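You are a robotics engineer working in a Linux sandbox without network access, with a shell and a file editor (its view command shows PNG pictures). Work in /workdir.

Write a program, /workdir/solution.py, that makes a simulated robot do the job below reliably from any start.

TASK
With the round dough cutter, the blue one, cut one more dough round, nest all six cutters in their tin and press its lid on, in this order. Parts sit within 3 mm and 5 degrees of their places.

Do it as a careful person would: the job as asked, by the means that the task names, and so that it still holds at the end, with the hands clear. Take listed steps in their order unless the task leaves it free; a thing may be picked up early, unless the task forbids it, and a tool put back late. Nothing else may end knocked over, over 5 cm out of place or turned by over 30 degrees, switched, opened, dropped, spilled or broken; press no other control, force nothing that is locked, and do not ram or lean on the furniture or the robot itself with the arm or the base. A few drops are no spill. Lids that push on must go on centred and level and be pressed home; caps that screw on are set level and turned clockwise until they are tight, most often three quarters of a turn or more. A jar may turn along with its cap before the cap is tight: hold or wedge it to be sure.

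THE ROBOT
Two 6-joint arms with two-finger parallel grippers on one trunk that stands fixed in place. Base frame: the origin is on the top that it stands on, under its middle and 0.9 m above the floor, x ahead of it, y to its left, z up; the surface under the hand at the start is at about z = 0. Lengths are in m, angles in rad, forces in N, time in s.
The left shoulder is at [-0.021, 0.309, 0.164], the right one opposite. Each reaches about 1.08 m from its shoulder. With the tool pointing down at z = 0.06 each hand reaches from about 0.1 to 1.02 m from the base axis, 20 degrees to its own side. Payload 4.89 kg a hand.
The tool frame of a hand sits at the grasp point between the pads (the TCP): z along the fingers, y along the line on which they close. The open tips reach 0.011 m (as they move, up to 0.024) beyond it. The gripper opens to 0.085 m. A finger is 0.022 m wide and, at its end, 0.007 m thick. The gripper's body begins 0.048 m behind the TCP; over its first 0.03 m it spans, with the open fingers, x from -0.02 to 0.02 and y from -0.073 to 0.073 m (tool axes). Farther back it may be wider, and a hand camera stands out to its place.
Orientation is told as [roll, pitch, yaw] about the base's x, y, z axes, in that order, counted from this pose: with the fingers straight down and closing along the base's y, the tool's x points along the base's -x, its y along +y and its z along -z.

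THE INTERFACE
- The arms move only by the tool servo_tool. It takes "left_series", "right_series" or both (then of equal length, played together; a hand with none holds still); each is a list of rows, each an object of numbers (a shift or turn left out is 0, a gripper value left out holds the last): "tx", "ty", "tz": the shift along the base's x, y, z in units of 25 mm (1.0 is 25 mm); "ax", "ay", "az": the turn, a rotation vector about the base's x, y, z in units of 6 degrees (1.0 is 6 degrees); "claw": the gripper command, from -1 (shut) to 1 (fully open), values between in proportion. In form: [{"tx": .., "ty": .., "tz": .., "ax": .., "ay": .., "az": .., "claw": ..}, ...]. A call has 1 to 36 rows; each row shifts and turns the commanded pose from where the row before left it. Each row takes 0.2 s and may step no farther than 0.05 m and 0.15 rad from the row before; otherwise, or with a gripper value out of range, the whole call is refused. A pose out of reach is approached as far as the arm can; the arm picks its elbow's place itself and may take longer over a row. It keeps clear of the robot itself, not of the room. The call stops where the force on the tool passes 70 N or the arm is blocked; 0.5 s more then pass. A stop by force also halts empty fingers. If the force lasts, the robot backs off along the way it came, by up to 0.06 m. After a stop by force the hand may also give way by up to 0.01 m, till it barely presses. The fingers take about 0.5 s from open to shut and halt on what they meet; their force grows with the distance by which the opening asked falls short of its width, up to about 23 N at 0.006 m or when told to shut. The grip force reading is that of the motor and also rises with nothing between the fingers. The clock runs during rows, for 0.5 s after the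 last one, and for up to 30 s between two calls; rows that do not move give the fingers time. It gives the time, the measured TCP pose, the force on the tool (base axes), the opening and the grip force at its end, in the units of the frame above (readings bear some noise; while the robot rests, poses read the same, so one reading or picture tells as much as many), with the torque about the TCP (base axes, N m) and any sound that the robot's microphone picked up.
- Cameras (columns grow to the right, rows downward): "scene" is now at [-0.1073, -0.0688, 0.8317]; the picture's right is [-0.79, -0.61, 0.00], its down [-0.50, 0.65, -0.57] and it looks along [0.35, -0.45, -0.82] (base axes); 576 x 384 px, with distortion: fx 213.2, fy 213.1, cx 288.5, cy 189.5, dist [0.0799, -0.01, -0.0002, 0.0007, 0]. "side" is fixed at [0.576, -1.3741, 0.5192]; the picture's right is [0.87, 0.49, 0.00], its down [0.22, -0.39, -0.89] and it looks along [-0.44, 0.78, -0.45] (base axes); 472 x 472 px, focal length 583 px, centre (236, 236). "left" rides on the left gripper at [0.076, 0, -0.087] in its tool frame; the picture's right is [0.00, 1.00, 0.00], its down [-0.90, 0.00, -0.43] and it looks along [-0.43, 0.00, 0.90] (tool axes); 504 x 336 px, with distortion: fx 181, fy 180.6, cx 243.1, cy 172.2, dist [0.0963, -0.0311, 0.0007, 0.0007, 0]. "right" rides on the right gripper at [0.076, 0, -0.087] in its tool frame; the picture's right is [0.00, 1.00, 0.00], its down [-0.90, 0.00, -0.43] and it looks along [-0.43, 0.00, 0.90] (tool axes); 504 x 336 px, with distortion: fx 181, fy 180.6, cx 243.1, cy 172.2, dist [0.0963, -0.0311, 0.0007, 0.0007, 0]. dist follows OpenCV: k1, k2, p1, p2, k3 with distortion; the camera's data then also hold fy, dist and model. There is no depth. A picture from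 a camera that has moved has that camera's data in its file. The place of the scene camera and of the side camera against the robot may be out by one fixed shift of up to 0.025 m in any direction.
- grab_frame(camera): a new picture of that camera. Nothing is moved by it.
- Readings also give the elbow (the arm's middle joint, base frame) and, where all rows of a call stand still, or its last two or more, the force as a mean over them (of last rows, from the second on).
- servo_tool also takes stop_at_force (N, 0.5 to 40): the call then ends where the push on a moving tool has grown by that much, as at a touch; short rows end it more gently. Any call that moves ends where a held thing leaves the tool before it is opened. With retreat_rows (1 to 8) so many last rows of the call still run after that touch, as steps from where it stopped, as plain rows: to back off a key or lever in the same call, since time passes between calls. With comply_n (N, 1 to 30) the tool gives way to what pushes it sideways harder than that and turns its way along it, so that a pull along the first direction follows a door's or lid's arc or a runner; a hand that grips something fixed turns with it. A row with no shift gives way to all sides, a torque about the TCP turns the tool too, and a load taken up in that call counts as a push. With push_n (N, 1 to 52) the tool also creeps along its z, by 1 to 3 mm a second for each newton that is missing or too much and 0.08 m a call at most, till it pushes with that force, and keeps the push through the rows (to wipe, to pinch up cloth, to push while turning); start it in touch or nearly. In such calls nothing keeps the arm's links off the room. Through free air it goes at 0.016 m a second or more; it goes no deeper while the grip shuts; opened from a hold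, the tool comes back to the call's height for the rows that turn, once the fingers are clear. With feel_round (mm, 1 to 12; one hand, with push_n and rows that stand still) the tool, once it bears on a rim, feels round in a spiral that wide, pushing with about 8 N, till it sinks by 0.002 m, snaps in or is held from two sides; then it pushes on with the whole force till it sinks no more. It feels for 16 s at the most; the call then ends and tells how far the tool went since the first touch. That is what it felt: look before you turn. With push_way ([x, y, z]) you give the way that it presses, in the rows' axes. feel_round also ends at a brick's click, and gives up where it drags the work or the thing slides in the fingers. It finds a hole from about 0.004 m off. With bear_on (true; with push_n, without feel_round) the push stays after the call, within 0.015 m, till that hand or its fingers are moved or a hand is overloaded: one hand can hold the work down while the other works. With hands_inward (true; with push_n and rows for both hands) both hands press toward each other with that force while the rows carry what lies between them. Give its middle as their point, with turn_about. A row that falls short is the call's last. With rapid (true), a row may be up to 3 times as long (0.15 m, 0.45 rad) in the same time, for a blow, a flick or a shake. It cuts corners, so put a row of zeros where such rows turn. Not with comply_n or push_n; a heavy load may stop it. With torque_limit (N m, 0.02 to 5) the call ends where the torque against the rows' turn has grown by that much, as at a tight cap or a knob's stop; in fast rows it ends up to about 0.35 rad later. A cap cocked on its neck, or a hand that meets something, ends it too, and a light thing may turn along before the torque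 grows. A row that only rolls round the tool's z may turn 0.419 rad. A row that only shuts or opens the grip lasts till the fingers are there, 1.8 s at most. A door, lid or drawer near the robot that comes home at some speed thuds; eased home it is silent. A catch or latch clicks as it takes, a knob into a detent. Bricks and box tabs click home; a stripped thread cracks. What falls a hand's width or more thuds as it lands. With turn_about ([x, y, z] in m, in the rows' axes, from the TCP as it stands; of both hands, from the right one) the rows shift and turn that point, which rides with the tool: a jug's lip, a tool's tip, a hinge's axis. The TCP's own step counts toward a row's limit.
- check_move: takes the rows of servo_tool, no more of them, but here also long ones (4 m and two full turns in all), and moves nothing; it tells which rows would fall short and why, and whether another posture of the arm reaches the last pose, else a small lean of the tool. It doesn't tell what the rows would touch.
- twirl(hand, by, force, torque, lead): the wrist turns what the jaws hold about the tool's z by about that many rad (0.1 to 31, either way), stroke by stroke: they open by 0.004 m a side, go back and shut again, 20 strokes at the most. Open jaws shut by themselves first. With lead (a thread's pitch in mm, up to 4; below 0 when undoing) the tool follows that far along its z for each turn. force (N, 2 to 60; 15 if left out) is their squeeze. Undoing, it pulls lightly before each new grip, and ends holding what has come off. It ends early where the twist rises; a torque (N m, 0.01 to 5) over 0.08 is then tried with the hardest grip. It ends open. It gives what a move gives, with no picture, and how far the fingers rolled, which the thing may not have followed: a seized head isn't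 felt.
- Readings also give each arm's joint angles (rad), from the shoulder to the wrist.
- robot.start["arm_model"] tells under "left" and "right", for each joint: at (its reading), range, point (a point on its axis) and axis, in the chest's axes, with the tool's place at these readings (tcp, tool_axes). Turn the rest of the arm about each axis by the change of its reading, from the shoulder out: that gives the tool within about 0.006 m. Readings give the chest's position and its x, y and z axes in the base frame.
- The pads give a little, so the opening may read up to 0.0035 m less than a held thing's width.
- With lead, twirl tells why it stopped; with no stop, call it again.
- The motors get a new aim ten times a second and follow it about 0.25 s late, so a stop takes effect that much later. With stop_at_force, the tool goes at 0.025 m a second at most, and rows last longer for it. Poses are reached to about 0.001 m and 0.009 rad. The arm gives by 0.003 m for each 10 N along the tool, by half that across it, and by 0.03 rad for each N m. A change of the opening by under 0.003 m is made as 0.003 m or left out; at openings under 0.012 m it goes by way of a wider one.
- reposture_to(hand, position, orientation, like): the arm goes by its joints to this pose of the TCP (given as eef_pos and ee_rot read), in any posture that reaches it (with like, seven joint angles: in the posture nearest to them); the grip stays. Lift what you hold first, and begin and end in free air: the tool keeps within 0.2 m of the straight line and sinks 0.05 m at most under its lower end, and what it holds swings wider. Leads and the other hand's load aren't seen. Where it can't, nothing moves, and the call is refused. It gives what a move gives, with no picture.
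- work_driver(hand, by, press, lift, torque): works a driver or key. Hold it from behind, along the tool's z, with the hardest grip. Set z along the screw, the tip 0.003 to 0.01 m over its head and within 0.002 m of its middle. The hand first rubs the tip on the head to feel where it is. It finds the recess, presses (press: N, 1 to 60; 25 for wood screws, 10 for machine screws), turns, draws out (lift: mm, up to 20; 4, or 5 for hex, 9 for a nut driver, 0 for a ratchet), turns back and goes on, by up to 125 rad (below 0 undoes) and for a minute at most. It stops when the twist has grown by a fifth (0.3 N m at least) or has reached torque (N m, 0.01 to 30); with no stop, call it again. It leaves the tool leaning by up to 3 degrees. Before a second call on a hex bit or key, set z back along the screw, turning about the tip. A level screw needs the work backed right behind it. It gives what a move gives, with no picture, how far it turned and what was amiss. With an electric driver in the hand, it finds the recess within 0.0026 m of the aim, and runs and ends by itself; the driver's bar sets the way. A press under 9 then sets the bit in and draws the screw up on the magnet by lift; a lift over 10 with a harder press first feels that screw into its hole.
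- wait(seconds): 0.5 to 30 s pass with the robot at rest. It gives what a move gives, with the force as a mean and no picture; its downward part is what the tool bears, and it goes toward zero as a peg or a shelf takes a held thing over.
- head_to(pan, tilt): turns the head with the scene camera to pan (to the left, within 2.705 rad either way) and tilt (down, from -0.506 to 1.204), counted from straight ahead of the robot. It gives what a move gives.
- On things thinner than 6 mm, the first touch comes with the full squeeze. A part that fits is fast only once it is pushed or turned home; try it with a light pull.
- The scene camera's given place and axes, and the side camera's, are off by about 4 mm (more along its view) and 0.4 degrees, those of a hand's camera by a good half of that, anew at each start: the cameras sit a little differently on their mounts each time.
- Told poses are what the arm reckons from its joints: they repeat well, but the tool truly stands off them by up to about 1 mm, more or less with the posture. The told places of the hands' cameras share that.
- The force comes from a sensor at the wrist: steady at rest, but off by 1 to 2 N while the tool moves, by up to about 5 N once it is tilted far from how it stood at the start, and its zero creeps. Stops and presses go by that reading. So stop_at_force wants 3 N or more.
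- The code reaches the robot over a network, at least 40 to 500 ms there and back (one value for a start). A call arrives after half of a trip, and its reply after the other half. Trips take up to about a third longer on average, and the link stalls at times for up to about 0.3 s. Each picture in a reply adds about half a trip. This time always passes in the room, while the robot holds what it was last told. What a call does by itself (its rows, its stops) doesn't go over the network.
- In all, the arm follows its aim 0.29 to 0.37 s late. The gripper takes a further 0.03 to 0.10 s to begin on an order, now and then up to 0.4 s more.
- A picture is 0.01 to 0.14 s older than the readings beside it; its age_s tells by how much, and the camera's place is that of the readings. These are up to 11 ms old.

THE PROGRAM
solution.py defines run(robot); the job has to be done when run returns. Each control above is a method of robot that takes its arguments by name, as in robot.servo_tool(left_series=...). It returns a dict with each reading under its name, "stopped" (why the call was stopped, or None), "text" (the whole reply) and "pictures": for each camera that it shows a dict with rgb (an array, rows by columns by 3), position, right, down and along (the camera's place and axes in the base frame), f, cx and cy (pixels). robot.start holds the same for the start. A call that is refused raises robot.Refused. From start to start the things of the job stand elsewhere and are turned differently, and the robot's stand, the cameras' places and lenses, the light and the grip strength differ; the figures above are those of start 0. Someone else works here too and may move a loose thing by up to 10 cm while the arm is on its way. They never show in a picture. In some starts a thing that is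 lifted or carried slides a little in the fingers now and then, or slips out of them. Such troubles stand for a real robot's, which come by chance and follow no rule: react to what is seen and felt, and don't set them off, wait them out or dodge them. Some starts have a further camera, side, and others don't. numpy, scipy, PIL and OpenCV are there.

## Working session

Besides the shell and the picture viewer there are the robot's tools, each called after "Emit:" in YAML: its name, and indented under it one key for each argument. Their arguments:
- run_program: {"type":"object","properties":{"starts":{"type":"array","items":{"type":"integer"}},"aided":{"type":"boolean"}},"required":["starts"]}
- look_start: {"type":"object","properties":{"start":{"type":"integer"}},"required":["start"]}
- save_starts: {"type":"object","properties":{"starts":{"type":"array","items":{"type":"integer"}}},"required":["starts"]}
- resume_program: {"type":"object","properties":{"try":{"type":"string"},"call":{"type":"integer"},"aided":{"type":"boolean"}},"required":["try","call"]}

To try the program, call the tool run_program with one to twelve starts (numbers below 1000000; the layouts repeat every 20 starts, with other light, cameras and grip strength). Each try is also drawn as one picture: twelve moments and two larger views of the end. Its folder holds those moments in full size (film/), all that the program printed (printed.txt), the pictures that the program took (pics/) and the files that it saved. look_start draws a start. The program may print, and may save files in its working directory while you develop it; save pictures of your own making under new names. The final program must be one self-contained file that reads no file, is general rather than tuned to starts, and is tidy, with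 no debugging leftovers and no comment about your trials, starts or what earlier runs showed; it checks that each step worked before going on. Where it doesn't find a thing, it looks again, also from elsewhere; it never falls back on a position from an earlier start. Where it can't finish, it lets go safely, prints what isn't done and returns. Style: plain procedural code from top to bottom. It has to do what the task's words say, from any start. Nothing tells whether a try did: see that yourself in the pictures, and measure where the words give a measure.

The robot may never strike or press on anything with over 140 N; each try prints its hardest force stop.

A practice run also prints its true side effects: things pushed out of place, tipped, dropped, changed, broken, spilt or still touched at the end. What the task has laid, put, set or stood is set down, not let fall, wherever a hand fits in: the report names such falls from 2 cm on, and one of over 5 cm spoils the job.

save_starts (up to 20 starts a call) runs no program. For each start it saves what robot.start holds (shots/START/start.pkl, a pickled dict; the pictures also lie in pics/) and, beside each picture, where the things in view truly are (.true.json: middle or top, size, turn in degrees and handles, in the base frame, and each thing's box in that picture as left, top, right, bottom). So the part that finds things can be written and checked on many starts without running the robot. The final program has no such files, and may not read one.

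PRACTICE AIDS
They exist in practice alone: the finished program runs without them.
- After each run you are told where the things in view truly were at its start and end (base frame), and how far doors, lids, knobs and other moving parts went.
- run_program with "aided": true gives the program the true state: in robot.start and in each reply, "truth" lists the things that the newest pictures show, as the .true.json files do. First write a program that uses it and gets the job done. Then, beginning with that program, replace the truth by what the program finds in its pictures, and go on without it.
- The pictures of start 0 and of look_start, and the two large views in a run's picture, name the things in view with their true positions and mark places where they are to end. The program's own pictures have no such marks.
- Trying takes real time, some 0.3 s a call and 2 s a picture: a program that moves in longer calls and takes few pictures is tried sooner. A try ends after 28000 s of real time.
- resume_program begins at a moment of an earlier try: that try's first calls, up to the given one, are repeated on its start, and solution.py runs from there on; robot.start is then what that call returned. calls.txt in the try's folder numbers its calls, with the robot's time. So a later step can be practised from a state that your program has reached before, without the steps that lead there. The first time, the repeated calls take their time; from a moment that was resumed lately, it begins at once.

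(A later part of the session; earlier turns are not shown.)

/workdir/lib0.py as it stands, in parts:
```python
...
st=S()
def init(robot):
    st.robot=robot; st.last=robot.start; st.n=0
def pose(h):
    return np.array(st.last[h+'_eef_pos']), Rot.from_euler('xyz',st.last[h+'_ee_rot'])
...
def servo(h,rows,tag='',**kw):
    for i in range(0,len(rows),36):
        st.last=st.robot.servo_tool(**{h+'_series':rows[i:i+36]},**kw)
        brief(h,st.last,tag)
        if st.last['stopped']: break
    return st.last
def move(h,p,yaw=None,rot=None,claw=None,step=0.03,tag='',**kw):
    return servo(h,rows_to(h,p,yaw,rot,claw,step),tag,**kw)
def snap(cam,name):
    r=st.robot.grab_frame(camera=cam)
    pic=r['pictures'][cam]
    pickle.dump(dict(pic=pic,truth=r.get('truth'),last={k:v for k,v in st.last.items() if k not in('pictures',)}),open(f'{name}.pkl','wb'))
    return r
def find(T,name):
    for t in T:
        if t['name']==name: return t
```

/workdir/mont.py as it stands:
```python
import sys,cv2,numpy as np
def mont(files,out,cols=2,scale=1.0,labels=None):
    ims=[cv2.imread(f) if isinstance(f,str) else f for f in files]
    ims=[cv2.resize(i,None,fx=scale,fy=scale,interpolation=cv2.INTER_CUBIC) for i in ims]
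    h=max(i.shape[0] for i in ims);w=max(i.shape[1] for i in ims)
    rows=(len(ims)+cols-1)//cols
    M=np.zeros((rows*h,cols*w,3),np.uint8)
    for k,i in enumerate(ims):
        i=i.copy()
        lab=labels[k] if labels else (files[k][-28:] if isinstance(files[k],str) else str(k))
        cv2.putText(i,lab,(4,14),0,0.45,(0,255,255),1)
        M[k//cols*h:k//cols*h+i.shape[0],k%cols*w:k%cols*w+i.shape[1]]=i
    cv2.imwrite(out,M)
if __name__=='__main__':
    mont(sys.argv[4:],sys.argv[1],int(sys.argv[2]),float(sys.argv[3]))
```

View /workdir/v/a.png

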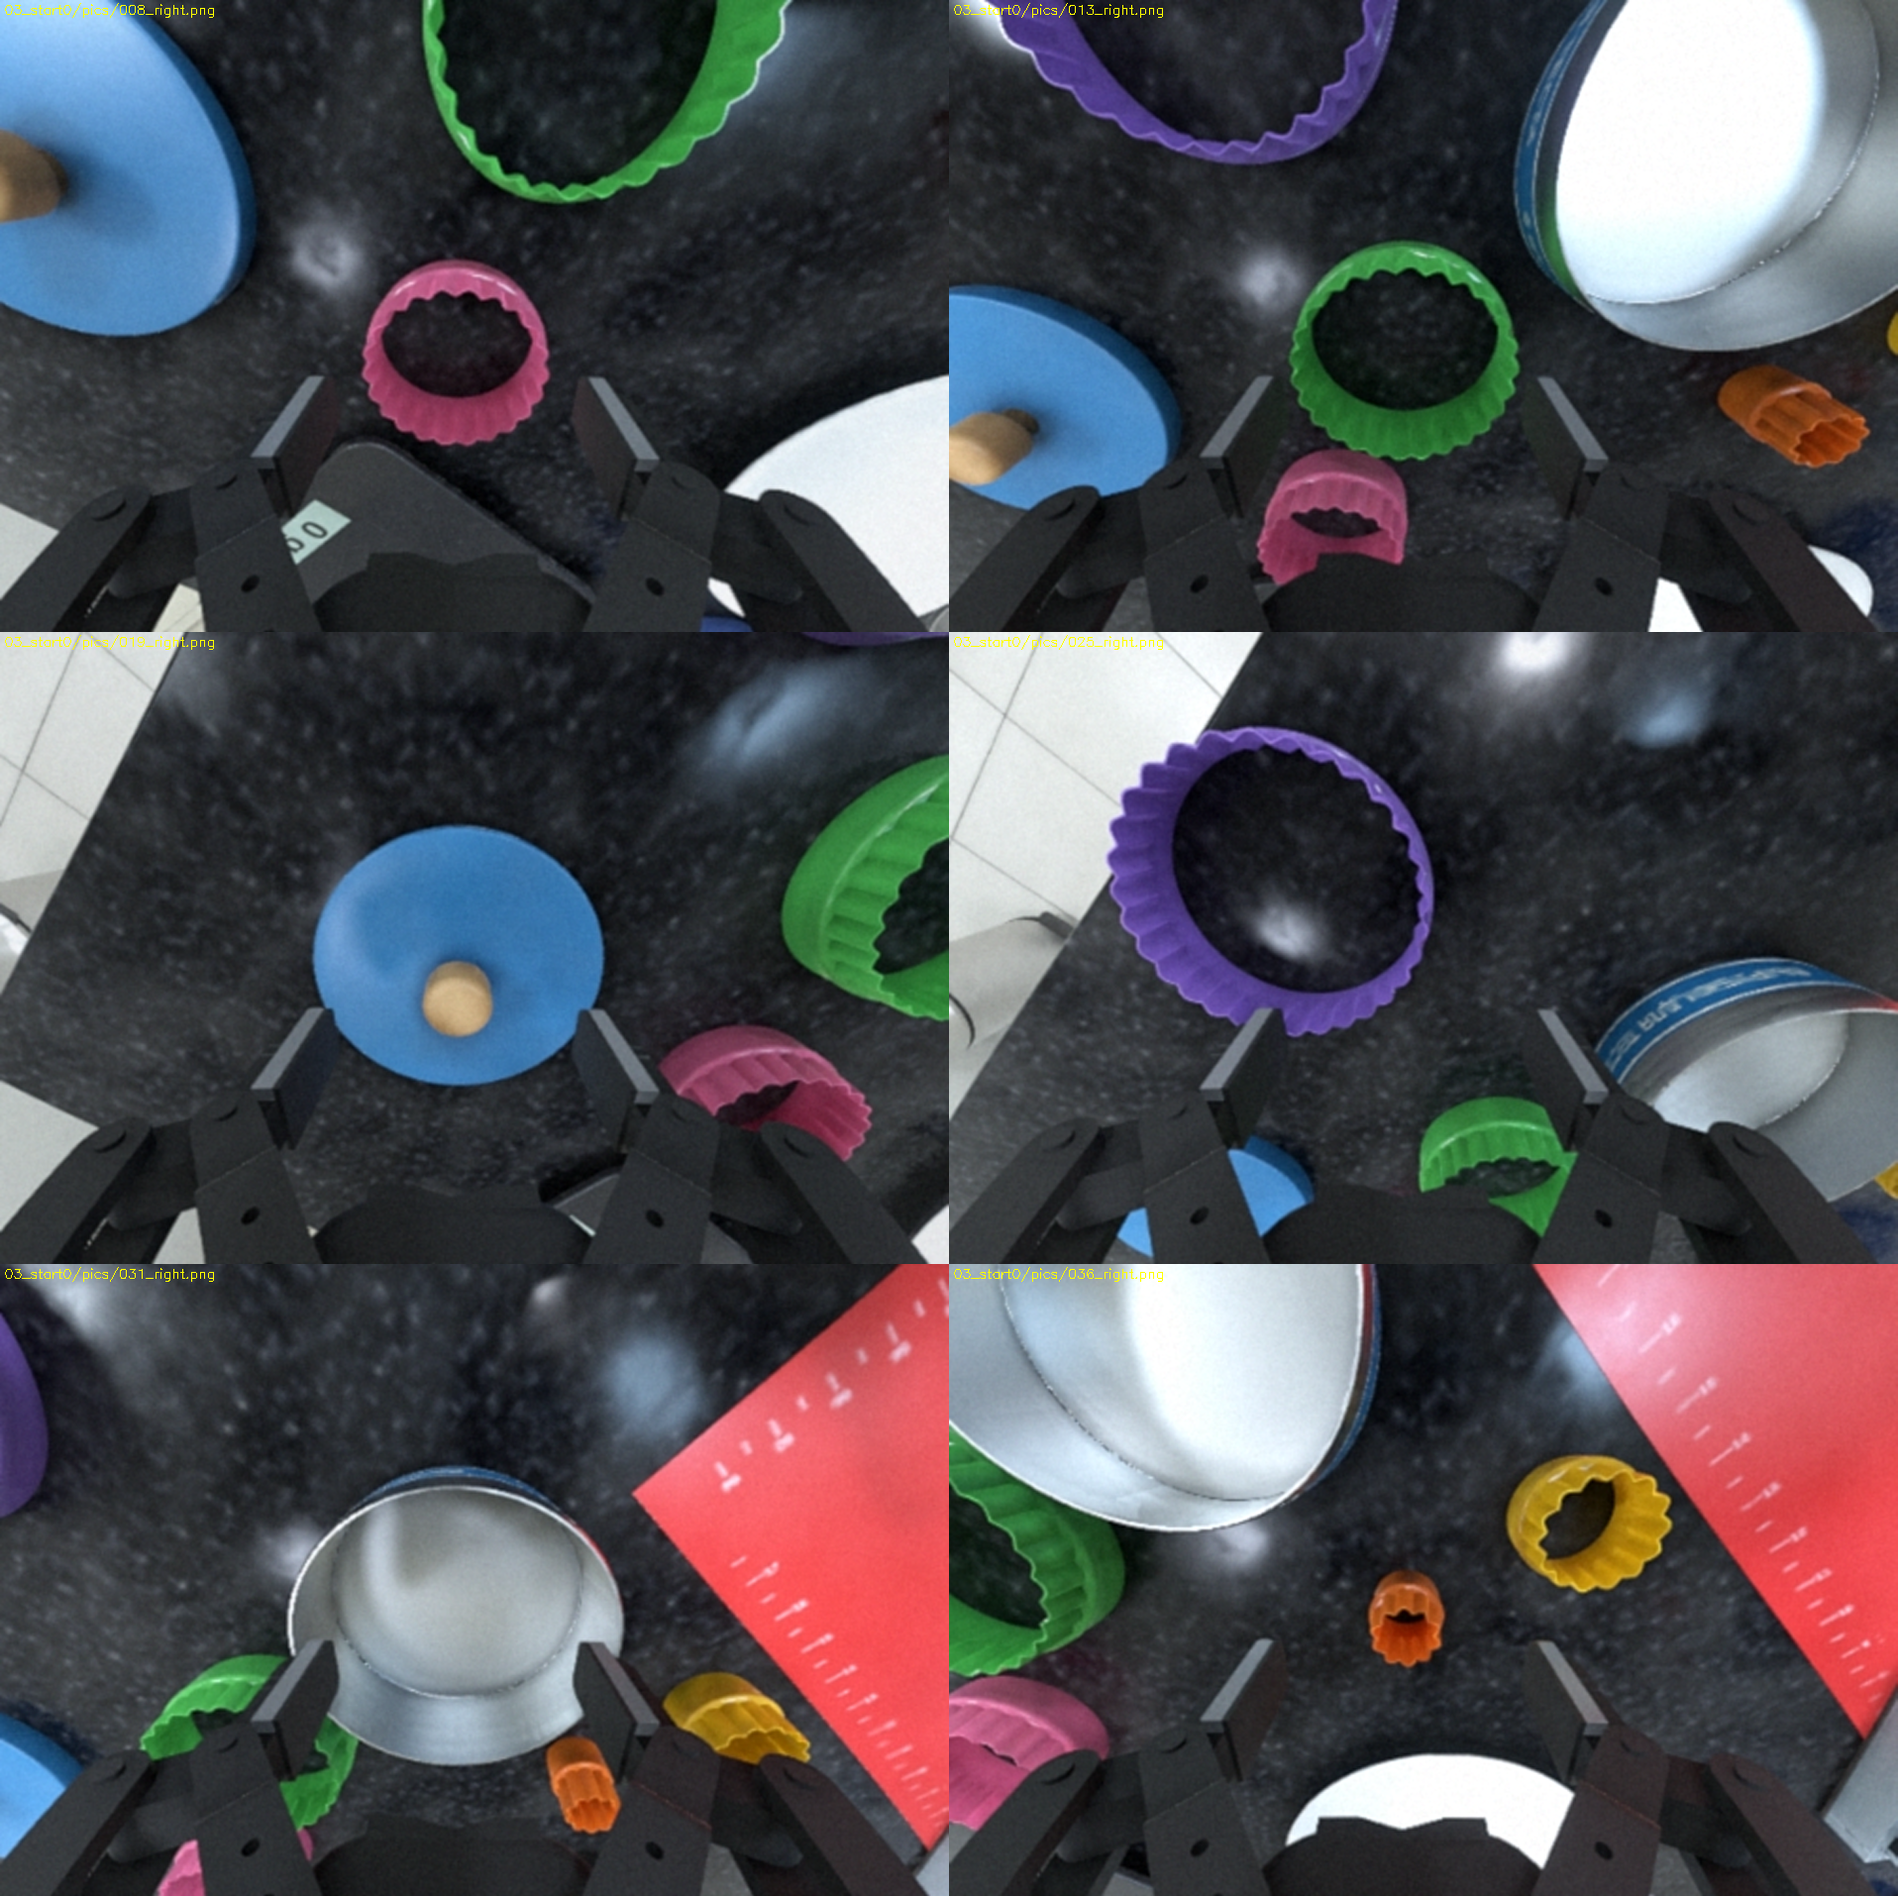

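View /workdir/v/b.png

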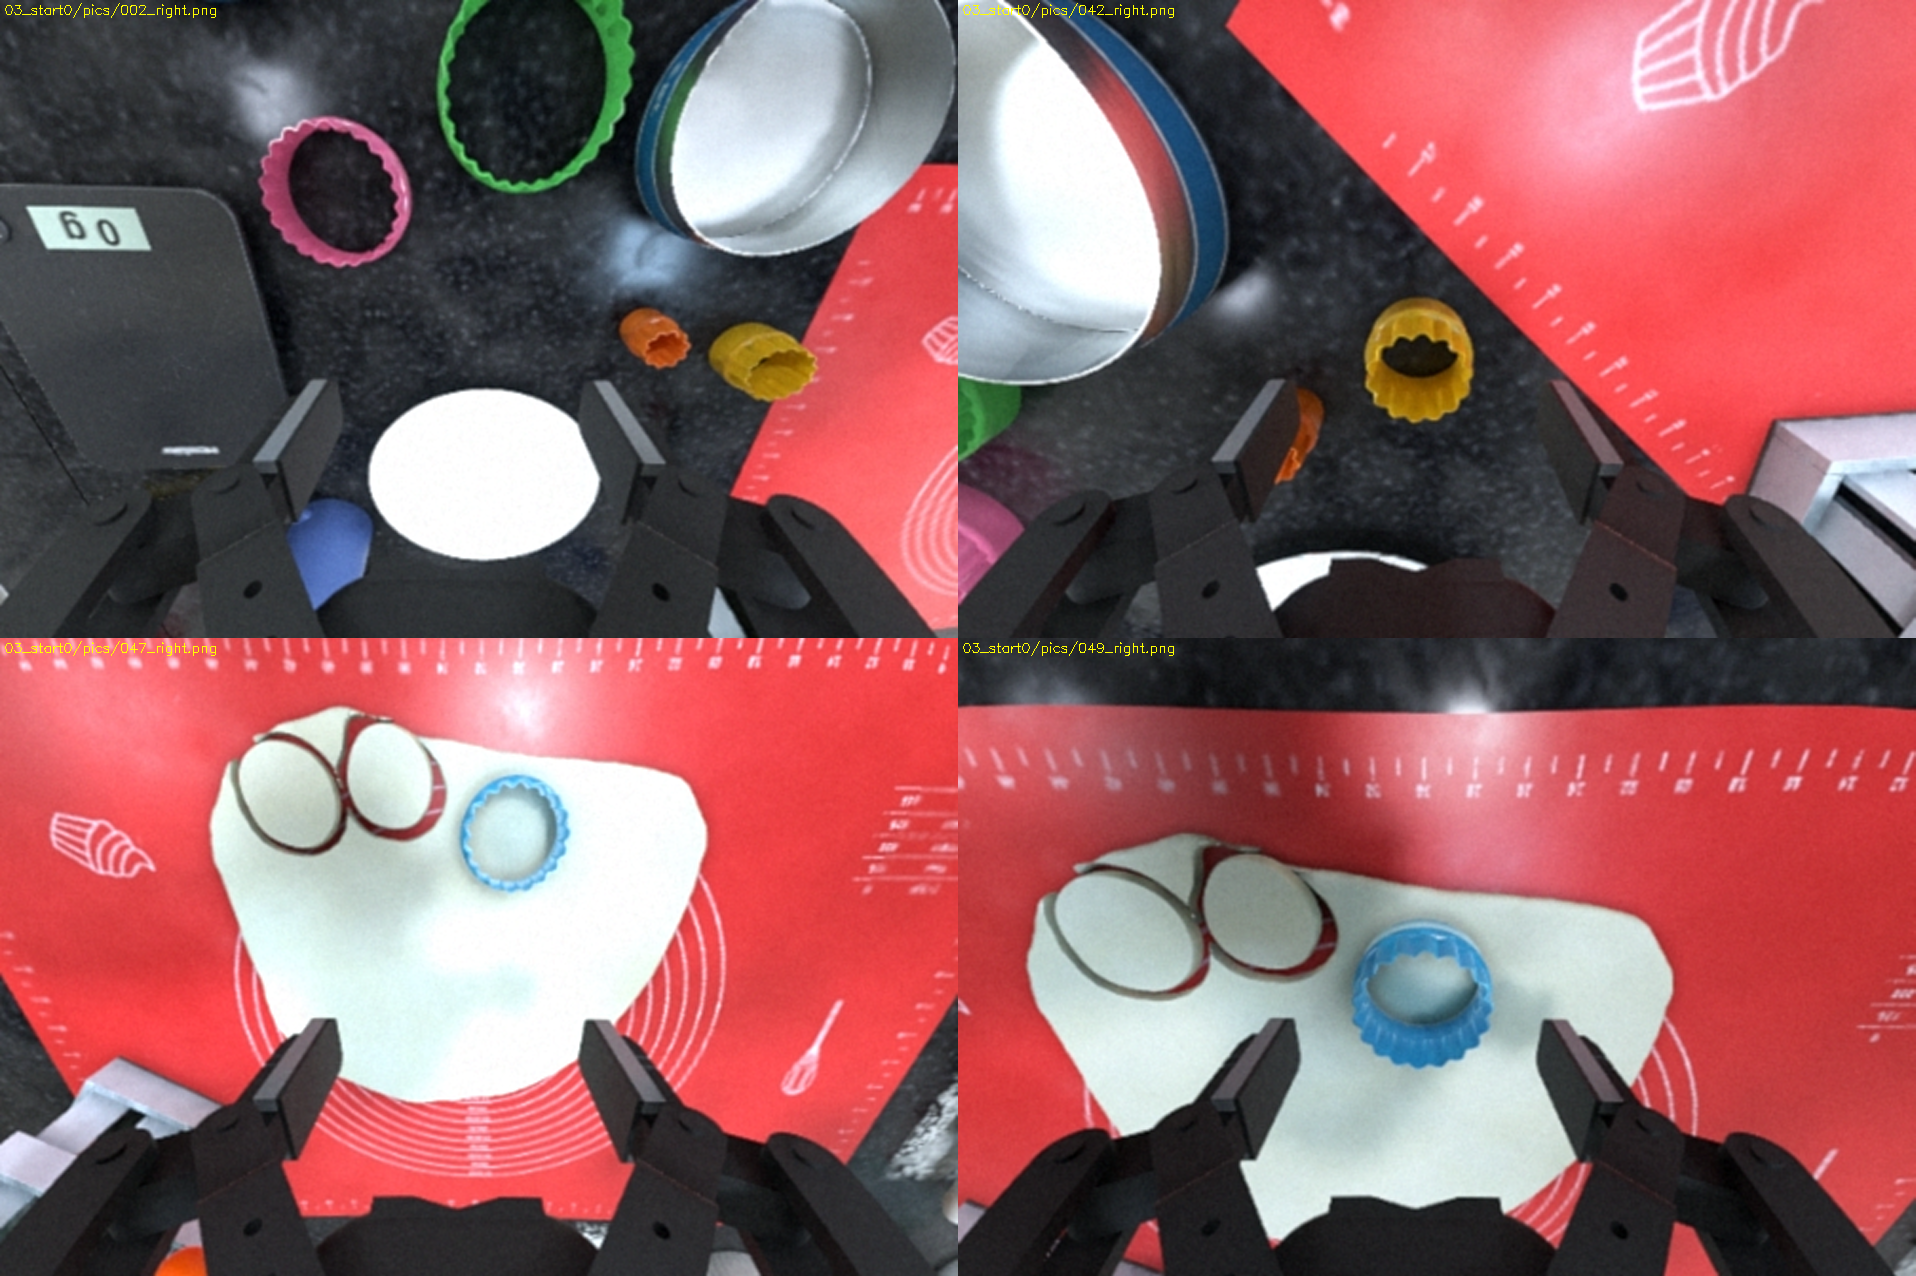

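```bash
cd /workdir; cat lib0.py > solution.py; cat >> solution.py <<'E'
def claw(w): return float(np.clip(w/0.085*2-1,-1,1))
def grip(h,w,n=3,tag='grip'): return servo(h,[dict(claw=claw(w))]*n,tag)
def tr(n):
    t=find(st.robot.grab_frame(camera='right')['truth'],n); print('   ',t); return t
def run(robot):
    init(robot)
    h='right'
    move(h,[0.2,-0.75,0.12],-1.2)
    B=np.array([0.06,-0.42])
    for z in (0.03,0.06,0.1,0.15,0.22):
        for j6 in (-2.6,-2.0,-1.57,-1.0,-0.5,0,0.5,1.0,1.57,2.0,2.6):
            a=-1.2
            yaw=a-0.68-j6
            u=np.array([math.cos(a),math.sin(a)])
            p0,r0=pose(h); y0=st.last['right_ee_rot'][2]
            p=np.r_[B+0.28*u,z]; d=(p-p0)/0.025
            rows=[dict(tx=d[0],ty=d[1],tz=d[2],az=(yaw-y0)/math.radians(6))]+[dict(tx=-u[0]*0.004/0.025,ty=-u[1]*0.004/0.025)]*35
            t=robot.check_move(right_series=rows)['text']
            i=t.find('(row')
            print(z,j6,t[i:] if i>0 else t)
    move(h,[0.36,-0.5,0.15],0.0)
    move(h,[0.36,-0.26,0.15],0.0)
    move(h,[0.302,-0.232,0.09],0.0)
    grip(h,0.075)
    move(h,[0.302,-0.232,0.038],0.0)
    grip(h,0.0,5); snap('right','g0'); snap('side','g1')
    move(h,[0.302,-0.232,0.07],0.0); tr('round dough cutter')
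    move(h,[0.36,-0.232,0.07],0.0); tr('round dough cutter')
    move(h,[0.36,-0.232,0.042],0.0); tr('round dough cutter')
    for i in range(16):
        servo(h,[dict(tz=-0.002/0.025),{},{}],'press')
        if i%3==2: tr('round dough cutter')
        if st.last['right_force'][2]>55: break
    tr('round dough cutter'); snap('side','g2')
    grip(h,0.075)
    move(h,[0.36,-0.232,0.09],0.0); r=snap('right','g3'); print([t for t in r['truth'] if 'dough' in t['name']])
E
```

```text
(no output)
```

Emit:
run_program:
  starts: [0]
  aided: true

```text
start 0: the program ran to its end; ended at 46 s after 96 calls; force stops 0; side effects: none; picture: runs/004_start0/film.png
truly, at the start (base frame, m): round dough cutter middle [0.302, -0.232, 0.025], turned -83.0 degrees; dough sheet middle [0.389, -0.266, 0.004]; cutter tin middle [0.181, -0.687, 0.022], turned -93.0 degrees; giant dough cutter middle [0.03, -0.761, 0.017], turned 172.0 degrees; wide dough cutter middle [0.162, -0.815, 0.017], turned -90.0 degrees; large dough cutter middle [0.213, -0.921, 0.017], turned 175.0 degrees; small dough cutter middle [0.324, -0.638, 0.017], turned -102.0 degrees; tiny dough cutter middle [0.306, -0.715, 0.017], turned -78.0 degrees; cutter tin lid middle [0.059, -0.973, 0.019], turned 19.0 degrees; serving plate middle [0.45, -0.83, 0.01], turned -90.0 degrees; mug middle [0.51, -0.985, 0.048], turned -150.0 degrees; silicone baking mat middle [0.45, -0.25, 0.0], its own corners [[0.199, 0.1, 0.0], [0.198, -0.6, 0.0], [0.701, -0.6, 0.0], [0.702, 0.1, 0.0]], 99% lying open; rolling pin middle [0.43, 0.19, 0.028], turned 2.0 degrees; kitchen scale middle [0.32, -1.07, 0.009], turned -90.0 degrees; measuring jug middle [0.64, -0.815, 0.073], turned -120.0 degrees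; kettle lid middle [0.715, -1.017, 0.215], turned to -0.0 degrees (shut 0.0, open 82.0)
truly, at the end (base frame, m): round dough cutter middle [0.361, -0.23, 0.018], turned -83.0 degrees; dough sheet middle [0.389, -0.27, 0.005]; cutter tin middle [0.181, -0.687, 0.022], turned -93.0 degrees; giant dough cutter middle [0.03, -0.761, 0.017], turned 172.0 degrees; wide dough cutter middle [0.162, -0.815, 0.017], turned -90.0 degrees; large dough cutter middle [0.213, -0.921, 0.017], turned 175.0 degrees; small dough cutter middle [0.324, -0.638, 0.017], turned -102.0 degrees; tiny dough cutter middle [0.306, -0.715, 0.017], turned -78.0 degrees; cutter tin lid middle [0.059, -0.973, 0.019], turned 19.0 degrees; silicone baking mat middle [0.449, -0.253, 0.0], its own corners [[0.198, 0.094, 0.0], [0.198, -0.6, 0.0], [0.701, -0.6, 0.0], [0.697, 0.098, 0.0]], 99% lying open; dough round middle [0.273, -0.309, 0.006]; dough round middle [0.284, -0.367, 0.005]; dough scrap middle [0.253, -0.349, 0.004]; rolling pin middle [0.43, 0.19, 0.028], turned 2.0 degrees; artificial mandarin plant middle [0.568, -0.518, 0.119], turned -40.0 degrees; oil dish middle [0.79, 0.04, 0.023], turned -90.0 degrees
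truly, parts that move: kettle lid turns from 0 (shut) to 82 (open) degrees: -0 at the start, -0 to -0 on the way, -0 at the end; kitchen scale tare button slides from 0 (shut) to 2 (open) mm: -0 at the start, -0 to -0 on the way, -0 at the end
04, -0.03] w 0.06 g 22.5 stop None []
press t 40.4 p [0.3616, -0.2299, 0.0242] r [0.009, -0.009, 0.0] F [-3.0, 5.4, 34.2] T [0.33, 0.07, -0.02] w 0.0595 g 22.3 stop None []
    {'name': 'round dough cutter', 'centre': [0.362, -0.23, 0.017], 'size': [0.061, 0.061, 0.034], 'yaw': -83.0, 'tilt': 0, 'foot_top_z': [0.0, 0.035]}
press t 41.8 p [0.3616, -0.2296, 0.0233] r [0.007, -0.009, 0.0] F [-2.8, 5.1, 37.2] T [0.2, 0.13, -0.01] w 0.0595 g 22.4 stop None []
    {'name': 'round dough cutter', 'centre': [0.362, -0.23, 0.018], 'size': [0.061, 0.061, 0.034], 'yaw': -83.0, 'tilt': 0, 'foot_top_z': [0.0, 0.035]}
grip t 44.9 p [0.3611, -0.2295, 0.0261] r [0.007, -0.009, 0.0] F [0.1, -1.2, 0.4] T [0.17, 0.02, 0.0] w 0.0749 g 0.1 stop None []
 t 46.1 p [0.358, -0.2343, 0.0751] r [-0.007, 0.009, 0.0] F [0.4, -0.7, 0.5] T [0.08, 0.09, -0.02] w 0.0749 g 0.1 stop None []
[{'name': 'round dough cutter', 'centre': [0.361, -0.23, 0.018], 'size': [0.061, 0.061, 0.034], 'yaw': -83.0, 'tilt': 2, 'foot_top_z': [0.001, 0.036]}, {'name': 'dough sheet', 'centre': [0.389, -0.27, 0.005], 'corners': [[0.494, -0.382, 0.008], [0.481, -0.17, 0.008], [0.276, -0.139, 0.008], [0.268, -0.398, 0.008]], 'top_z': 0.017}, {'name': 'giant dough cutter', 'centre': [0.03, -0.761, 0.017], 'size': [0.111, 0.111, 0.034], 'yaw': 172.0, 'tilt': 0, 'foot_top_z': [0.0, 0.034]}, {'name': 'wide dough cutter', 'centre': [0.162, -0.815, 0.017], 'size': [0.095, 0.095, 0.034], 'yaw': -90.0, 'tilt': 0, 'foot_top_z': [0.0, 0.034]}, {'name': 'large dough cutter', 'centre': [0.213, -0.921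, 0.017], 'size': [0.079, 0.079, 0.034], 'yaw': 175.0, 'tilt': 0, 'foot_top_z': [0.0, 0.034]}, {'name': 'small dough cutter', 'centre': [0.324, -0.638, 0.017], 'size': [0.047, 0.047, 0.034], 'yaw': -102.0, 'tilt': 0, 'foot_top_z': [0.0, 0.034]}, {'name': 'tiny dough cutter', 'centre': [0.306, -0.715, 0.017], 'size': [0.033, 0.033, 0.034], 'yaw': -78.0, 'tilt': 0, 'foot_top_z': [0.0, 0.034]}, {'name': 'dough round', 'centre': [0.273, -0.309, 0.006], 'corners': [[0.294, -0.292, 0.009], [0.259, -0.288, 0.006], [0.254, -0.325, 0.009], [0.288, -0.33, 0.009]], 'top_z': 0.014}, {'name': 'dough round', 'centre': [0.284, -0.367, 0.005], 'corners': [[0.305, -0.384, 0.009], [0.306, -0.35, 0.009], [0.265, -0.347, 0.009], [0.265, -0.387, 0.009]], 'top_z': 0.009}, {'name': 'dough scrap', 'centre': [0.253, -0.349, 0.004], 'corners': [[0.257, -0.382, 0.007], [0.269, -0.338, 0.007], [0.242, -0.324, 0.001], [0.255, -0.382, 0.007]], 'top_z': 0.007}]
```

```bash
cd /workdir; cut -c1-200 runs/004_start0/printed.txt; ls runs/004_start0/pics/*.png
```

```text
 t 2.9 p [0.1996, -0.75, 0.1196] r [0.004, -0.003, -1.203] F [-0.5, -1.1, 0.8] T [0.16, -0.06, 0.02] w 0.0851 g 0.0 stop None []
0.03 -2.6 (row 11: the arm would meet the robot's body; short by 0.006 m and 0.0 rad; no clear posture reaches the last pose from here)
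0.03 -2.0 (row 11: the arm would meet the robot's body; short by 0.007 m and 0.0 rad; no clear posture reaches the last pose from here)
0.03 -1.57 (row 11: the arm would meet the robot's body; short by 0.007 m and 0.0 rad; no clear posture reaches the last pose from here)
0.03 -1.0 (row 10: the arm would meet the robot's body; short by 0.003 m and 0.0 rad; no clear posture reaches the last pose from here; it does with the tool turned by [0.401, 0.332, 0.0] rad about th
0.03 -0.5 (row 10: the arm would meet the robot's body; short by 0.003 m and 0.0 rad; no clear posture reaches the last pose from here; it does with the tool turned by [0.297, 0.436, 0.0] rad about th
0.03 0 (row 10: the arm would meet the robot's body; short by 0.003 m and 0.0 rad; no clear posture reaches the last pose from here)
0.03 0.5 (row 11: the arm would meet the robot's body; short by 0.007 m and 0.0 rad; no clear posture reaches the last pose from here)
0.03 1.0 (row 11: the arm would meet the robot's body; short by 0.007 m and 0.0 rad; no clear posture reaches the last pose from here)
0.03 1.57 (row 11: the arm would meet the robot's body; short by 0.006 m and 0.0 rad; no clear posture reaches the last pose from here)
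0.03 2.0 (row 11: the arm would meet the robot's body; short by 0.006 m and 0.0 rad; no clear posture reaches the last pose from here; it does with the tool turned by [-0.017, 0.524, 0.0] rad about th
0.03 2.6 (row 11: the arm would meet the robot's body; short by 0.006 m and 0.0 rad; no clear posture reaches the last pose from here; it does with the tool turned by [0.14, 0.227, 0.0] rad about the 
0.06 -2.6 (row 19: the arm would meet the robot's body; short by 0.007 m and 0.0 rad; no clear posture reaches the last pose from here)
0.06 -2.0 (row 18: the arm would meet the robot's body; short by 0.003 m and 0.0 rad; no clear posture reaches the last pose from here)
0.06 -1.57 (row 18: the arm would meet the robot's body; short by 0.003 m and 0.0 rad; no clear posture reaches the last pose from here)
0.06 -1.0 (row 18: the arm would meet the robot's body; short by 0.004 m and 0.0 rad; no clear posture reaches the last pose from here; it does with the tool turned by [0.401, 0.332, 0.0] rad about th
0.06 -0.5 (row 18: the arm would meet the robot's body; short by 0.005 m and 0.0 rad; no clear posture reaches the last pose from here; it does with the tool turned by [0.297, 0.436, 0.0] rad about th
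0.06 0 (row 15: the arm would meet the robot's body; short by 0.004 m and 0.0 rad; no clear posture reaches the last pose from here)
0.06 0.5 (row 18: the arm would meet the robot's body; short by 0.004 m and 0.0 rad; no clear posture reaches the last pose from here)
0.06 1.0 (row 18: the arm would meet the robot's body; short by 0.003 m and 0.0 rad; no clear posture reaches the last pose from here)
0.06 1.57 (row 19: the arm would meet the robot's body; short by 0.007 m and 0.0 rad; no clear posture reaches the last pose from here)
0.06 2.0 (row 19: the arm would meet the robot's body; short by 0.007 m and 0.0 rad; no clear posture reaches the last pose from here; it does with the tool turned by [0.349, 0.384, 0.0] rad about the
0.06 2.6 (row 19: the arm would meet the robot's body; short by 0.006 m and 0.0 rad; no clear posture reaches the last pose from here; it does with the tool turned by [0.14, 0.227, 0.0] rad about the 
0.1 -2.6 (row 24: the arm would meet the robot's body; short by 0.006 m and 0.0 rad; no clear posture reaches the last pose from here; it does with the tool turned by [0.401, 0.349, 0.0] rad about the
0.1 -2.0 (row 21: the arm would meet the robot's body; short by 0.005 m and 0.0 rad; no clear posture reaches the last pose from here; it does with the tool turned by [0.314, 0.419, 0.0] rad about the
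0.1 -1.57 (row 20: the arm would meet the robot's body; short by 0.006 m and 0.0 rad; no clear posture reaches the last pose from here; it does with the tool turned by [0.157, 0.506, 0.0] rad about th
0.1 -1.0 (row 21: the arm would meet the robot's body; short by 0.004 m and 0.0 rad; no clear posture reaches the last pose from here; it does with the tool turned by [0.401, 0.332, 0.0] rad about the
0.1 -0.5 (row 20: the arm would meet the robot's body; short by 0.003 m and 0.0 rad; no clear posture reaches the last pose from here; it does with the tool turned by [0.297, 0.436, 0.0] rad about the
0.1 0 (row 18: the arm would meet the robot's body; short by 0.006 m and 0.0 rad; no clear posture reaches the last pose from here; it does with the tool turned by [0.471, 0.244, 0.0] rad about the ba
0.1 0.5 (row 20: the arm would meet the robot's body; short by 0.006 m and 0.0 rad; no clear posture reaches the last pose from here; it does with the tool turned by [0.384, 0.367, 0.0] rad about the 
0.1 1.0 (row 23: the arm would meet the robot's body; short by 0.006 m and 0.0 rad; no clear posture reaches the last pose from here; it does with the tool turned by [0.506, 0.14, 0.0] rad about the b
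0.1 1.57 (row 20: the arm would meet the robot's body; short by 0.005 m and 0.0 rad; no clear posture reaches the last pose from here; it does with the tool turned by [0.157, 0.506, 0.0] rad about the
0.1 2.0 (row 21: the arm would meet the robot's body; short by 0.007 m and 0.0 rad; no clear posture reaches the last pose from here; it does with the tool turned by [-0.017, 0.524, 0.0] rad about the
0.1 2.6 (row 25: the arm would meet the robot's body; short by 0.006 m and 0.0 rad; no clear posture reaches the last pose from here; it does with the tool turned by [0.14, 0.227, 0.0] rad about the b
0.15 -2.6 (row 30: the arm would meet the robot's body; short by 0.005 m and 0.0 rad; no clear posture reaches the last pose from here; it does with the tool turned by [0.401, 0.349, 0.0] rad about th
0.15 -2.0 (row 22: the arm would meet the robot's body; short by 0.006 m and 0.0 rad; no clear posture reaches the last pose from here; it does with the tool turned by [0.314, 0.419, 0.0] rad about th
0.15 -1.57 (row 20: the arm would meet the robot's body; short by 0.003 m and 0.0 rad; no clear posture reaches the last pose from here; it does with the tool turned by [0.157, 0.506, 0.0] rad about t
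0.15 -1.0 (row 22: the arm would meet the robot's body; short by 0.005 m and 0.0 rad; no clear posture reaches the last pose from here; it does with the tool turned by [0.052, 0.524, 0.0] rad about th
0.15 -0.5 (row 27: the arm would meet the robot's body; short by 0.006 m and 0.0 rad; no clear posture reaches the last pose from here; it does with the tool turned by [-0.105, 0.506, 0.0] rad about t
0.15 0 (row 25: the arm would meet the robot's body; short by 0.005 m and 0.0 rad; no clear posture reaches the last pose from here; it does with the tool turned by [0.227, 0.122, 0.0] rad about the b
0.15 0.5 (row 26: the arm would meet the robot's body; short by 0.005 m and 0.0 rad; no clear posture reaches the last pose from here; it does with the tool turned by [0.384, 0.367, 0.0] rad about the
0.15 1.0 (row 24: the arm would meet the robot's body; short by 0.006 m and 0.0 rad; no clear posture reaches the last pose from here; it does with the tool turned by [0.506, 0.14, 0.0] rad about the 
0.15 1.57 (row 21: the arm would meet the robot's body; short by 0.007 m and 0.0 rad; no clear posture reaches the last pose from here; it does with the tool turned by [0.157, 0.506, 0.0] rad about th
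0.15 2.0 (row 21: the arm would meet the robot's body; short by 0.005 m and 0.0 rad; no clear posture reaches the last pose from here; it does with the tool turned by [-0.017, 0.524, 0.0] rad about th
0.15 2.6 (row 27: the arm would meet the robot's body; short by 0.007 m and 0.0 rad; no clear posture reaches the last pose from here; it does with the tool turned by [-0.122, 0.506, 0.0] rad about th
0.22 -2.6 (row 34: the arm would meet the robot's body; short by 0.006 m and 0.0 rad; no clear posture reaches the last pose from here; it does with the tool turned by [-0.175, 0.192, 0.0] rad about t
0.22 -2.0 (row 28: the arm would meet the robot's body; short by 0.005 m and 0.0 rad; no clear posture reaches the last pose from here; it does with the tool turned by [-0.035, 0.262, 0.0] rad about t
0.22 -1.57 (row 27: the arm would meet the robot's body; short by 0.006 m and 0.0 rad; no clear posture reaches the last pose from here; it does with the tool turned by [0.087, 0.244, 0.0] rad about t
0.22 -1.0 (row 27: the arm would meet the robot's body; short by 0.005 m and 0.0 rad; no clear posture reaches the last pose from here; it does with the tool turned by [0.017, 0.262, 0.0] rad about th
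0.22 -0.5 (row 29: the arm would meet the robot's body; short by 0.004 m and 0.0 rad; no clear posture reaches the last pose from here; it does with the tool turned by [-0.052, 0.262, 0.0] rad about t
0.22 0 (row 32: the arm would meet the robot's body; short by 0.003 m and 0.0 rad; no clear posture reaches the last pose from here; it does with the tool turned by [0.087, 0.244, 0.0] rad about the b
0.22 0.5 (row 34: the arm would meet the robot's body; short by 0.004 m and 0.0 rad; no clear posture reaches the last pose from here; it does with the tool turned by [0.192, 0.175, 0.0] rad about the
0.22 1.0 (row 29: the arm would meet the robot's body; short by 0.005 m and 0.0 rad; no clear posture reaches the last pose from here; it does with the tool turned by [0.244, 0.07, 0.0] rad about the 
0.22 1.57 (row 27: the arm would meet the robot's body; short by 0.005 m and 0.0 rad; no clear posture reaches the last pose from here; it does with the tool turned by [0.087, 0.244, 0.0] rad about th
0.22 2.0 (row 27: the arm would meet the robot's body; short by 0.005 m and 0.0 rad; no clear posture reaches the last pose from here; it does with the tool turned by [-0.017, 0.262, 0.0] rad about th
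0.22 2.6 (row 29: the arm would meet the robot's body; short by 0.005 m and 0.0 rad; no clear posture reaches the last pose from here; it does with the tool turned by [-0.052, 0.262, 0.0] rad about th
 t 8.6 p [0.3599, -0.5009, 0.151] r [-0.007, 0.003, 0.004] F [-0.7, -0.9, 0.3] T [0.12, -0.1, -0.01] w 0.0851 g 0.1 stop None []
 t 11.1 p [0.3605, -0.2591, 0.1503] r [-0.002, 0.002, 0.0] F [0.1, -0.3, 0.9] T [0.04, 0.04, 0.0] w 0.0851 g 0.2 stop None []
 t 12.5 p [0.3015, -0.2329, 0.0897] r [0.005, -0.003, 0.0] F [-0.1, -0.6, 0.9] T [0.08, 0.02, -0.01] w 0.0851 g 0.0 stop None []
grip t 14.0 p [0.3015, -0.2326, 0.0897] r [0.005, -0.003, 0.0] F [0.0, -0.7, 1.1] T [0.1, 0.02, 0.0] w 0.0752 g 0.2 stop None []
 t 15.1 p [0.3019, -0.2325, 0.0376] r [-0.003, -0.004, 0.0] F [1.0, 0.0, 1.0] T [-0.01, 0.16, 0.0] w 0.0752 g 0.0 stop None []
grip t 17.0 p [0.3019, -0.2325, 0.0375] r [-0.003, -0.004, 0.0] F [0.8, 0.2, 0.8] T [-0.03, 0.12, 0.0] w 0.06 g 23.0 stop None []
 t 18.3 p [0.3018, -0.231, 0.0705] r [0.004, 0.002, 0.0] F [0.5, -0.8, 0.2] T [0.1, 0.08, -0.01] w 0.06 g 23.0 stop None []
    {'name': 'round dough cutter', 'centre': [0.302, -0.232, 0.058], 'size': [0.061, 0.061, 0.034], 'yaw': -83.0, 'tilt': 1, 'foot_top_z': [0.04, 0.075]}
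 t 19.6 p [0.3608, -0.2324, 0.0695] r [-0.002, 0.0, 0.0] F [-0.7, -0.3, 0.4] T [0.01, -0.09, -0.01] w 0.06 g 23.1 stop None []
    {'name': 'round dough cutter', 'centre': [0.361, -0.233, 0.057], 'size': [0.061, 0.061, 0.034], 'yaw': -83.0, 'tilt': 0, 'foot_top_z': [0.04, 0.074]}
 t 20.6 p [0.3594, -0.2318, 0.0431] r [-0.003, 0.0, 0.0] F [0.5, -1.3, 0.8] T [0.19, 0.08, 0.0] w 0.06 g 22.8 stop None []
    {'name': 'round dough cutter', 'centre': [0.36, -0.233, 0.03], 'size': [0.061, 0.061, 0.034], 'yaw': -83.0, 'tilt': 0, 'foot_top_z': [0.013, 0.047]}
press t 21.9 p [0.3596, -0.232, 0.0406] r [-0.003, 0.0, 0.0] F [0.2, -0.7, 0.6] T [0.08, 0.04, 0.02] w 0.06 g 23.1 stop None []
press t 23.2 p [0.3597, -0.2322, 0.0388] r [-0.003, 0.0, 0.0] F [0.2, -1.2, 0.9] T [0.16, 0.05, 0.02] w 0.06 g 23.1 stop None []
press t 24.5 p [0.3597, -0.2314, 0.038] r [0.002, 0.0, 0.0] F [-0.3, 2.7, 3.2] T [0.13, -0.02, 0.02] w 0.06 g 22.4 stop None []
    {'name': 'round dough cutter', 'centre': [0.36, -0.232, 0.025], 'size': [0.061, 0.061, 0.034], 'yaw': -83.0, 'tilt': 1, 'foot_top_z': [0.008, 0.043]}
press t 25.9 p [0.3595, -0.2317, 0.0352] r [0.002, 0.0, 0.0] F [-0.1, 1.3, 2.3] T [0.23, 0.02, 0.0] w 0.06 g 22.8 stop None []
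press t 27.2 p [0.3597, -0.2315, 0.0336] r [0.002, 0.0, 0.0] F [-0.2, 0.9, 3.3] T [0.16, 0.0, 0.01] w 0.06 g 22.9 stop None []
press t 28.5 p [0.3596, -0.2313, 0.0307] r [-0.002, 0.0, 0.0] F [0.0, -0.2, 1.5] T [0.09, 0.02, -0.02] w 0.06 g 22.7 stop None []
    {'name': 'round dough cutter', 'centre': [0.36, -0.232, 0.018], 'size': [0.061, 0.061, 0.034], 'yaw': -83.0, 'tilt': 0, 'foot_top_z': [0.001, 0.035]}
press t 29.9 p [0.36, -0.2309, 0.0304] r [-0.002, -0.002, 0.0] F [-0.3, 0.9, 5.6] T [0.08, -0.01, 0.0] w 0.06 g 23.0 stop None []
press t 31.2 p [0.36, -0.2305, 0.0301] r [0.002, -0.004, 0.0] F [0.5, 2.7, 11.9] T [0.17, 0.14, -0.01] w 0.06 g 22.5 stop None []
press t 32.5 p [0.3606, -0.2303, 0.0292] r [0.005, -0.004, 0.0] F [0.0, 3.7, 14.5] T [0.18, 0.07, 0.0] w 0.06 g 22.4 stop None []
    {'name': 'round dough cutter', 'centre': [0.361, -0.231, 0.017], 'size': [0.061, 0.061, 0.034], 'yaw': -83.0, 'tilt': 0, 'foot_top_z': [0.0, 0.035]}
press t 33.9 p [0.361, -0.2302, 0.0283] r [0.005, -0.005, 0.0] F [-0.2, 4.3, 15.6] T [0.2, 0.05, 0.01] w 0.06 g 22.9 stop None []
press t 35.1 p [0.3614, -0.2296, 0.0272] r [0.007, -0.006, 0.0] F [-1.7, 5.8, 19.5] T [0.2, -0.03, -0.01] w 0.06 g 22.6 stop None []
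press t 36.5 p [0.3613, -0.2299, 0.0263] r [0.009, -0.007, 0.0] F [-1.3, 7.1, 23.0] T [0.23, -0.06, -0.02] w 0.06 g 22.6 stop None []
    {'name': 'round dough cutter', 'centre': [0.362, -0.23, 0.017], 'size': [0.061, 0.061, 0.034], 'yaw': -83.0, 'tilt': 0, 'foot_top_z': [0.0, 0.035]}
press t 37.8 p [0.3611, -0.2298, 0.0255] r [0.009, -0.007, 0.0] F [-2.0, 6.7, 26.7] T [0.28, -0.05, -0.02] w 0.06 g 22.1 stop None []
press t 39.1 p [0.3615, -0.23, 0.0246] r [0.009, -0.007, 0.0] F [-2.4, 5.0, 30.1] T [0.36, 0.04, -0.03] w 0.06 g 22.5 stop None []
press t 40.4 p [0.3616, -0.2299, 0.0242] r [0.009, -0.009, 0.0] F [-3.0, 5.4, 34.2] T [0.33, 0.07, -0.02] w 0.0595 g 22.3 stop None []
    {'name': 'round dough cutter', 'centre': [0.362, -0.23, 0.017], 'size': [0.061, 0.061, 0.034], 'yaw': -83.0, 'tilt': 0, 'foot_top_z': [0.0, 0.035]}
press t 41.8 p [0.3616, -0.2296, 0.0233] r [0.007, -0.009, 0.0] F [-2.8, 5.1, 37.2] T [0.2, 0.13, -0.01] w 0.0595 g 22.4 stop None []
    {'name': 'round dough cutter', 'centre': [0.362, -0.23, 0.018], 'size': [0.061, 0.061, 0.034], 'yaw': -83.0, 'tilt': 0, 'foot_top_z': [0.0, 0.035]}
grip t 44.9 p [0.3611, -0.2295, 0.0261] r [0.007, -0.009, 0.0] F [0.1, -1.2, 0.4] T [0.17, 0.02, 0.0] w 0.0749 g 0.1 stop None []
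 t 46.1 p [0.358, -0.2343, 0.0751] r [-0.007, 0.009, 0.0] F [0.4, -0.7, 0.5] T [0.08, 0.09, -0.02] w 0.0749 g 0.1 stop None []
[{'name': 'round dough cutter', 'centre': [0.361, -0.23, 0.018], 'size': [0.061, 0.061, 0.034], 'yaw': -83.0, 'tilt': 2, 'foot_top_z': [0.001, 0.036]}, {'name': 'dough sheet', 'centre': [0.389, -0.27,
runs/004_start0/pics/000_left.png
runs/004_start0/pics/000_right.png
runs/004_start0/pics/000_scene.png
runs/004_start0/pics/000_side.png
runs/004_start0/pics/066_right.png
runs/004_start0/pics/067_side.png
runs/004_start0/pics/069_right.png
runs/004_start0/pics/071_right.png
runs/004_start0/pics/073_right.png
runs/004_start0/pics/078_right.png
runs/004_start0/pics/083_right.png
runs/004_start0/pics/087_right.png
runs/004_start0/pics/092_right.png
runs/004_start0/pics/097_right.png
runs/004_start0/pics/099_right.png
runs/004_start0/pics/100_side.png
runs/004_start0/pics/104_right.png
```

View /workdir/runs/004_start0/film.png

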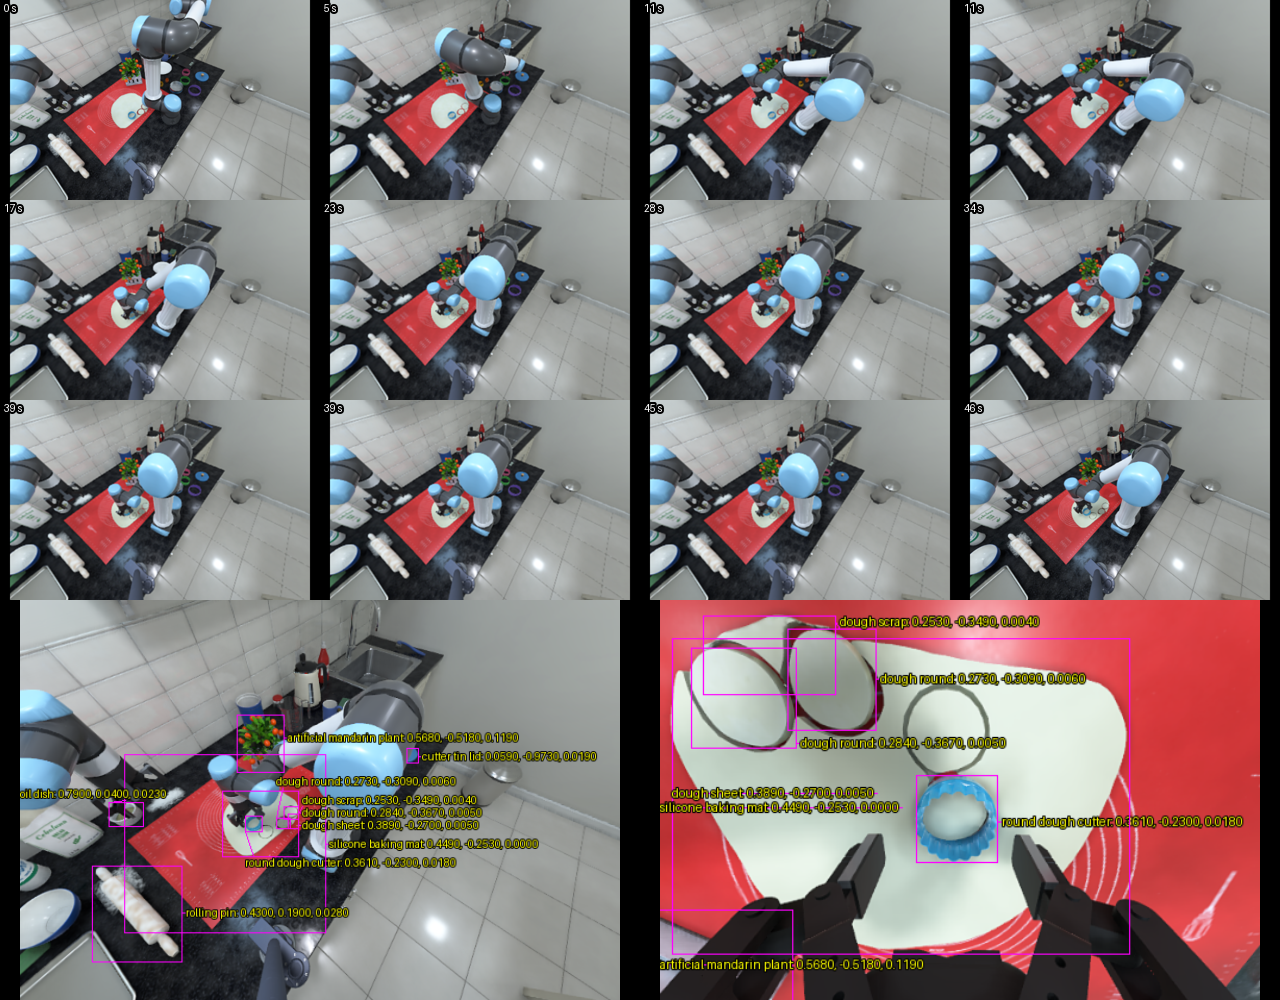

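```bash
cd /workdir; P=runs/004_start0/pics; python3 mont.py v/a.png 2 1.8 $P/{066,069,071,083,099,104}_right.png; tail -1 runs/004_start0/printed.txt | cut -c1-100
```

```text
[{'name': 'round dough cutter', 'centre': [0.361, -0.23, 0.018], 'size': [0.061, 0.061, 0.034], 'yaw
```

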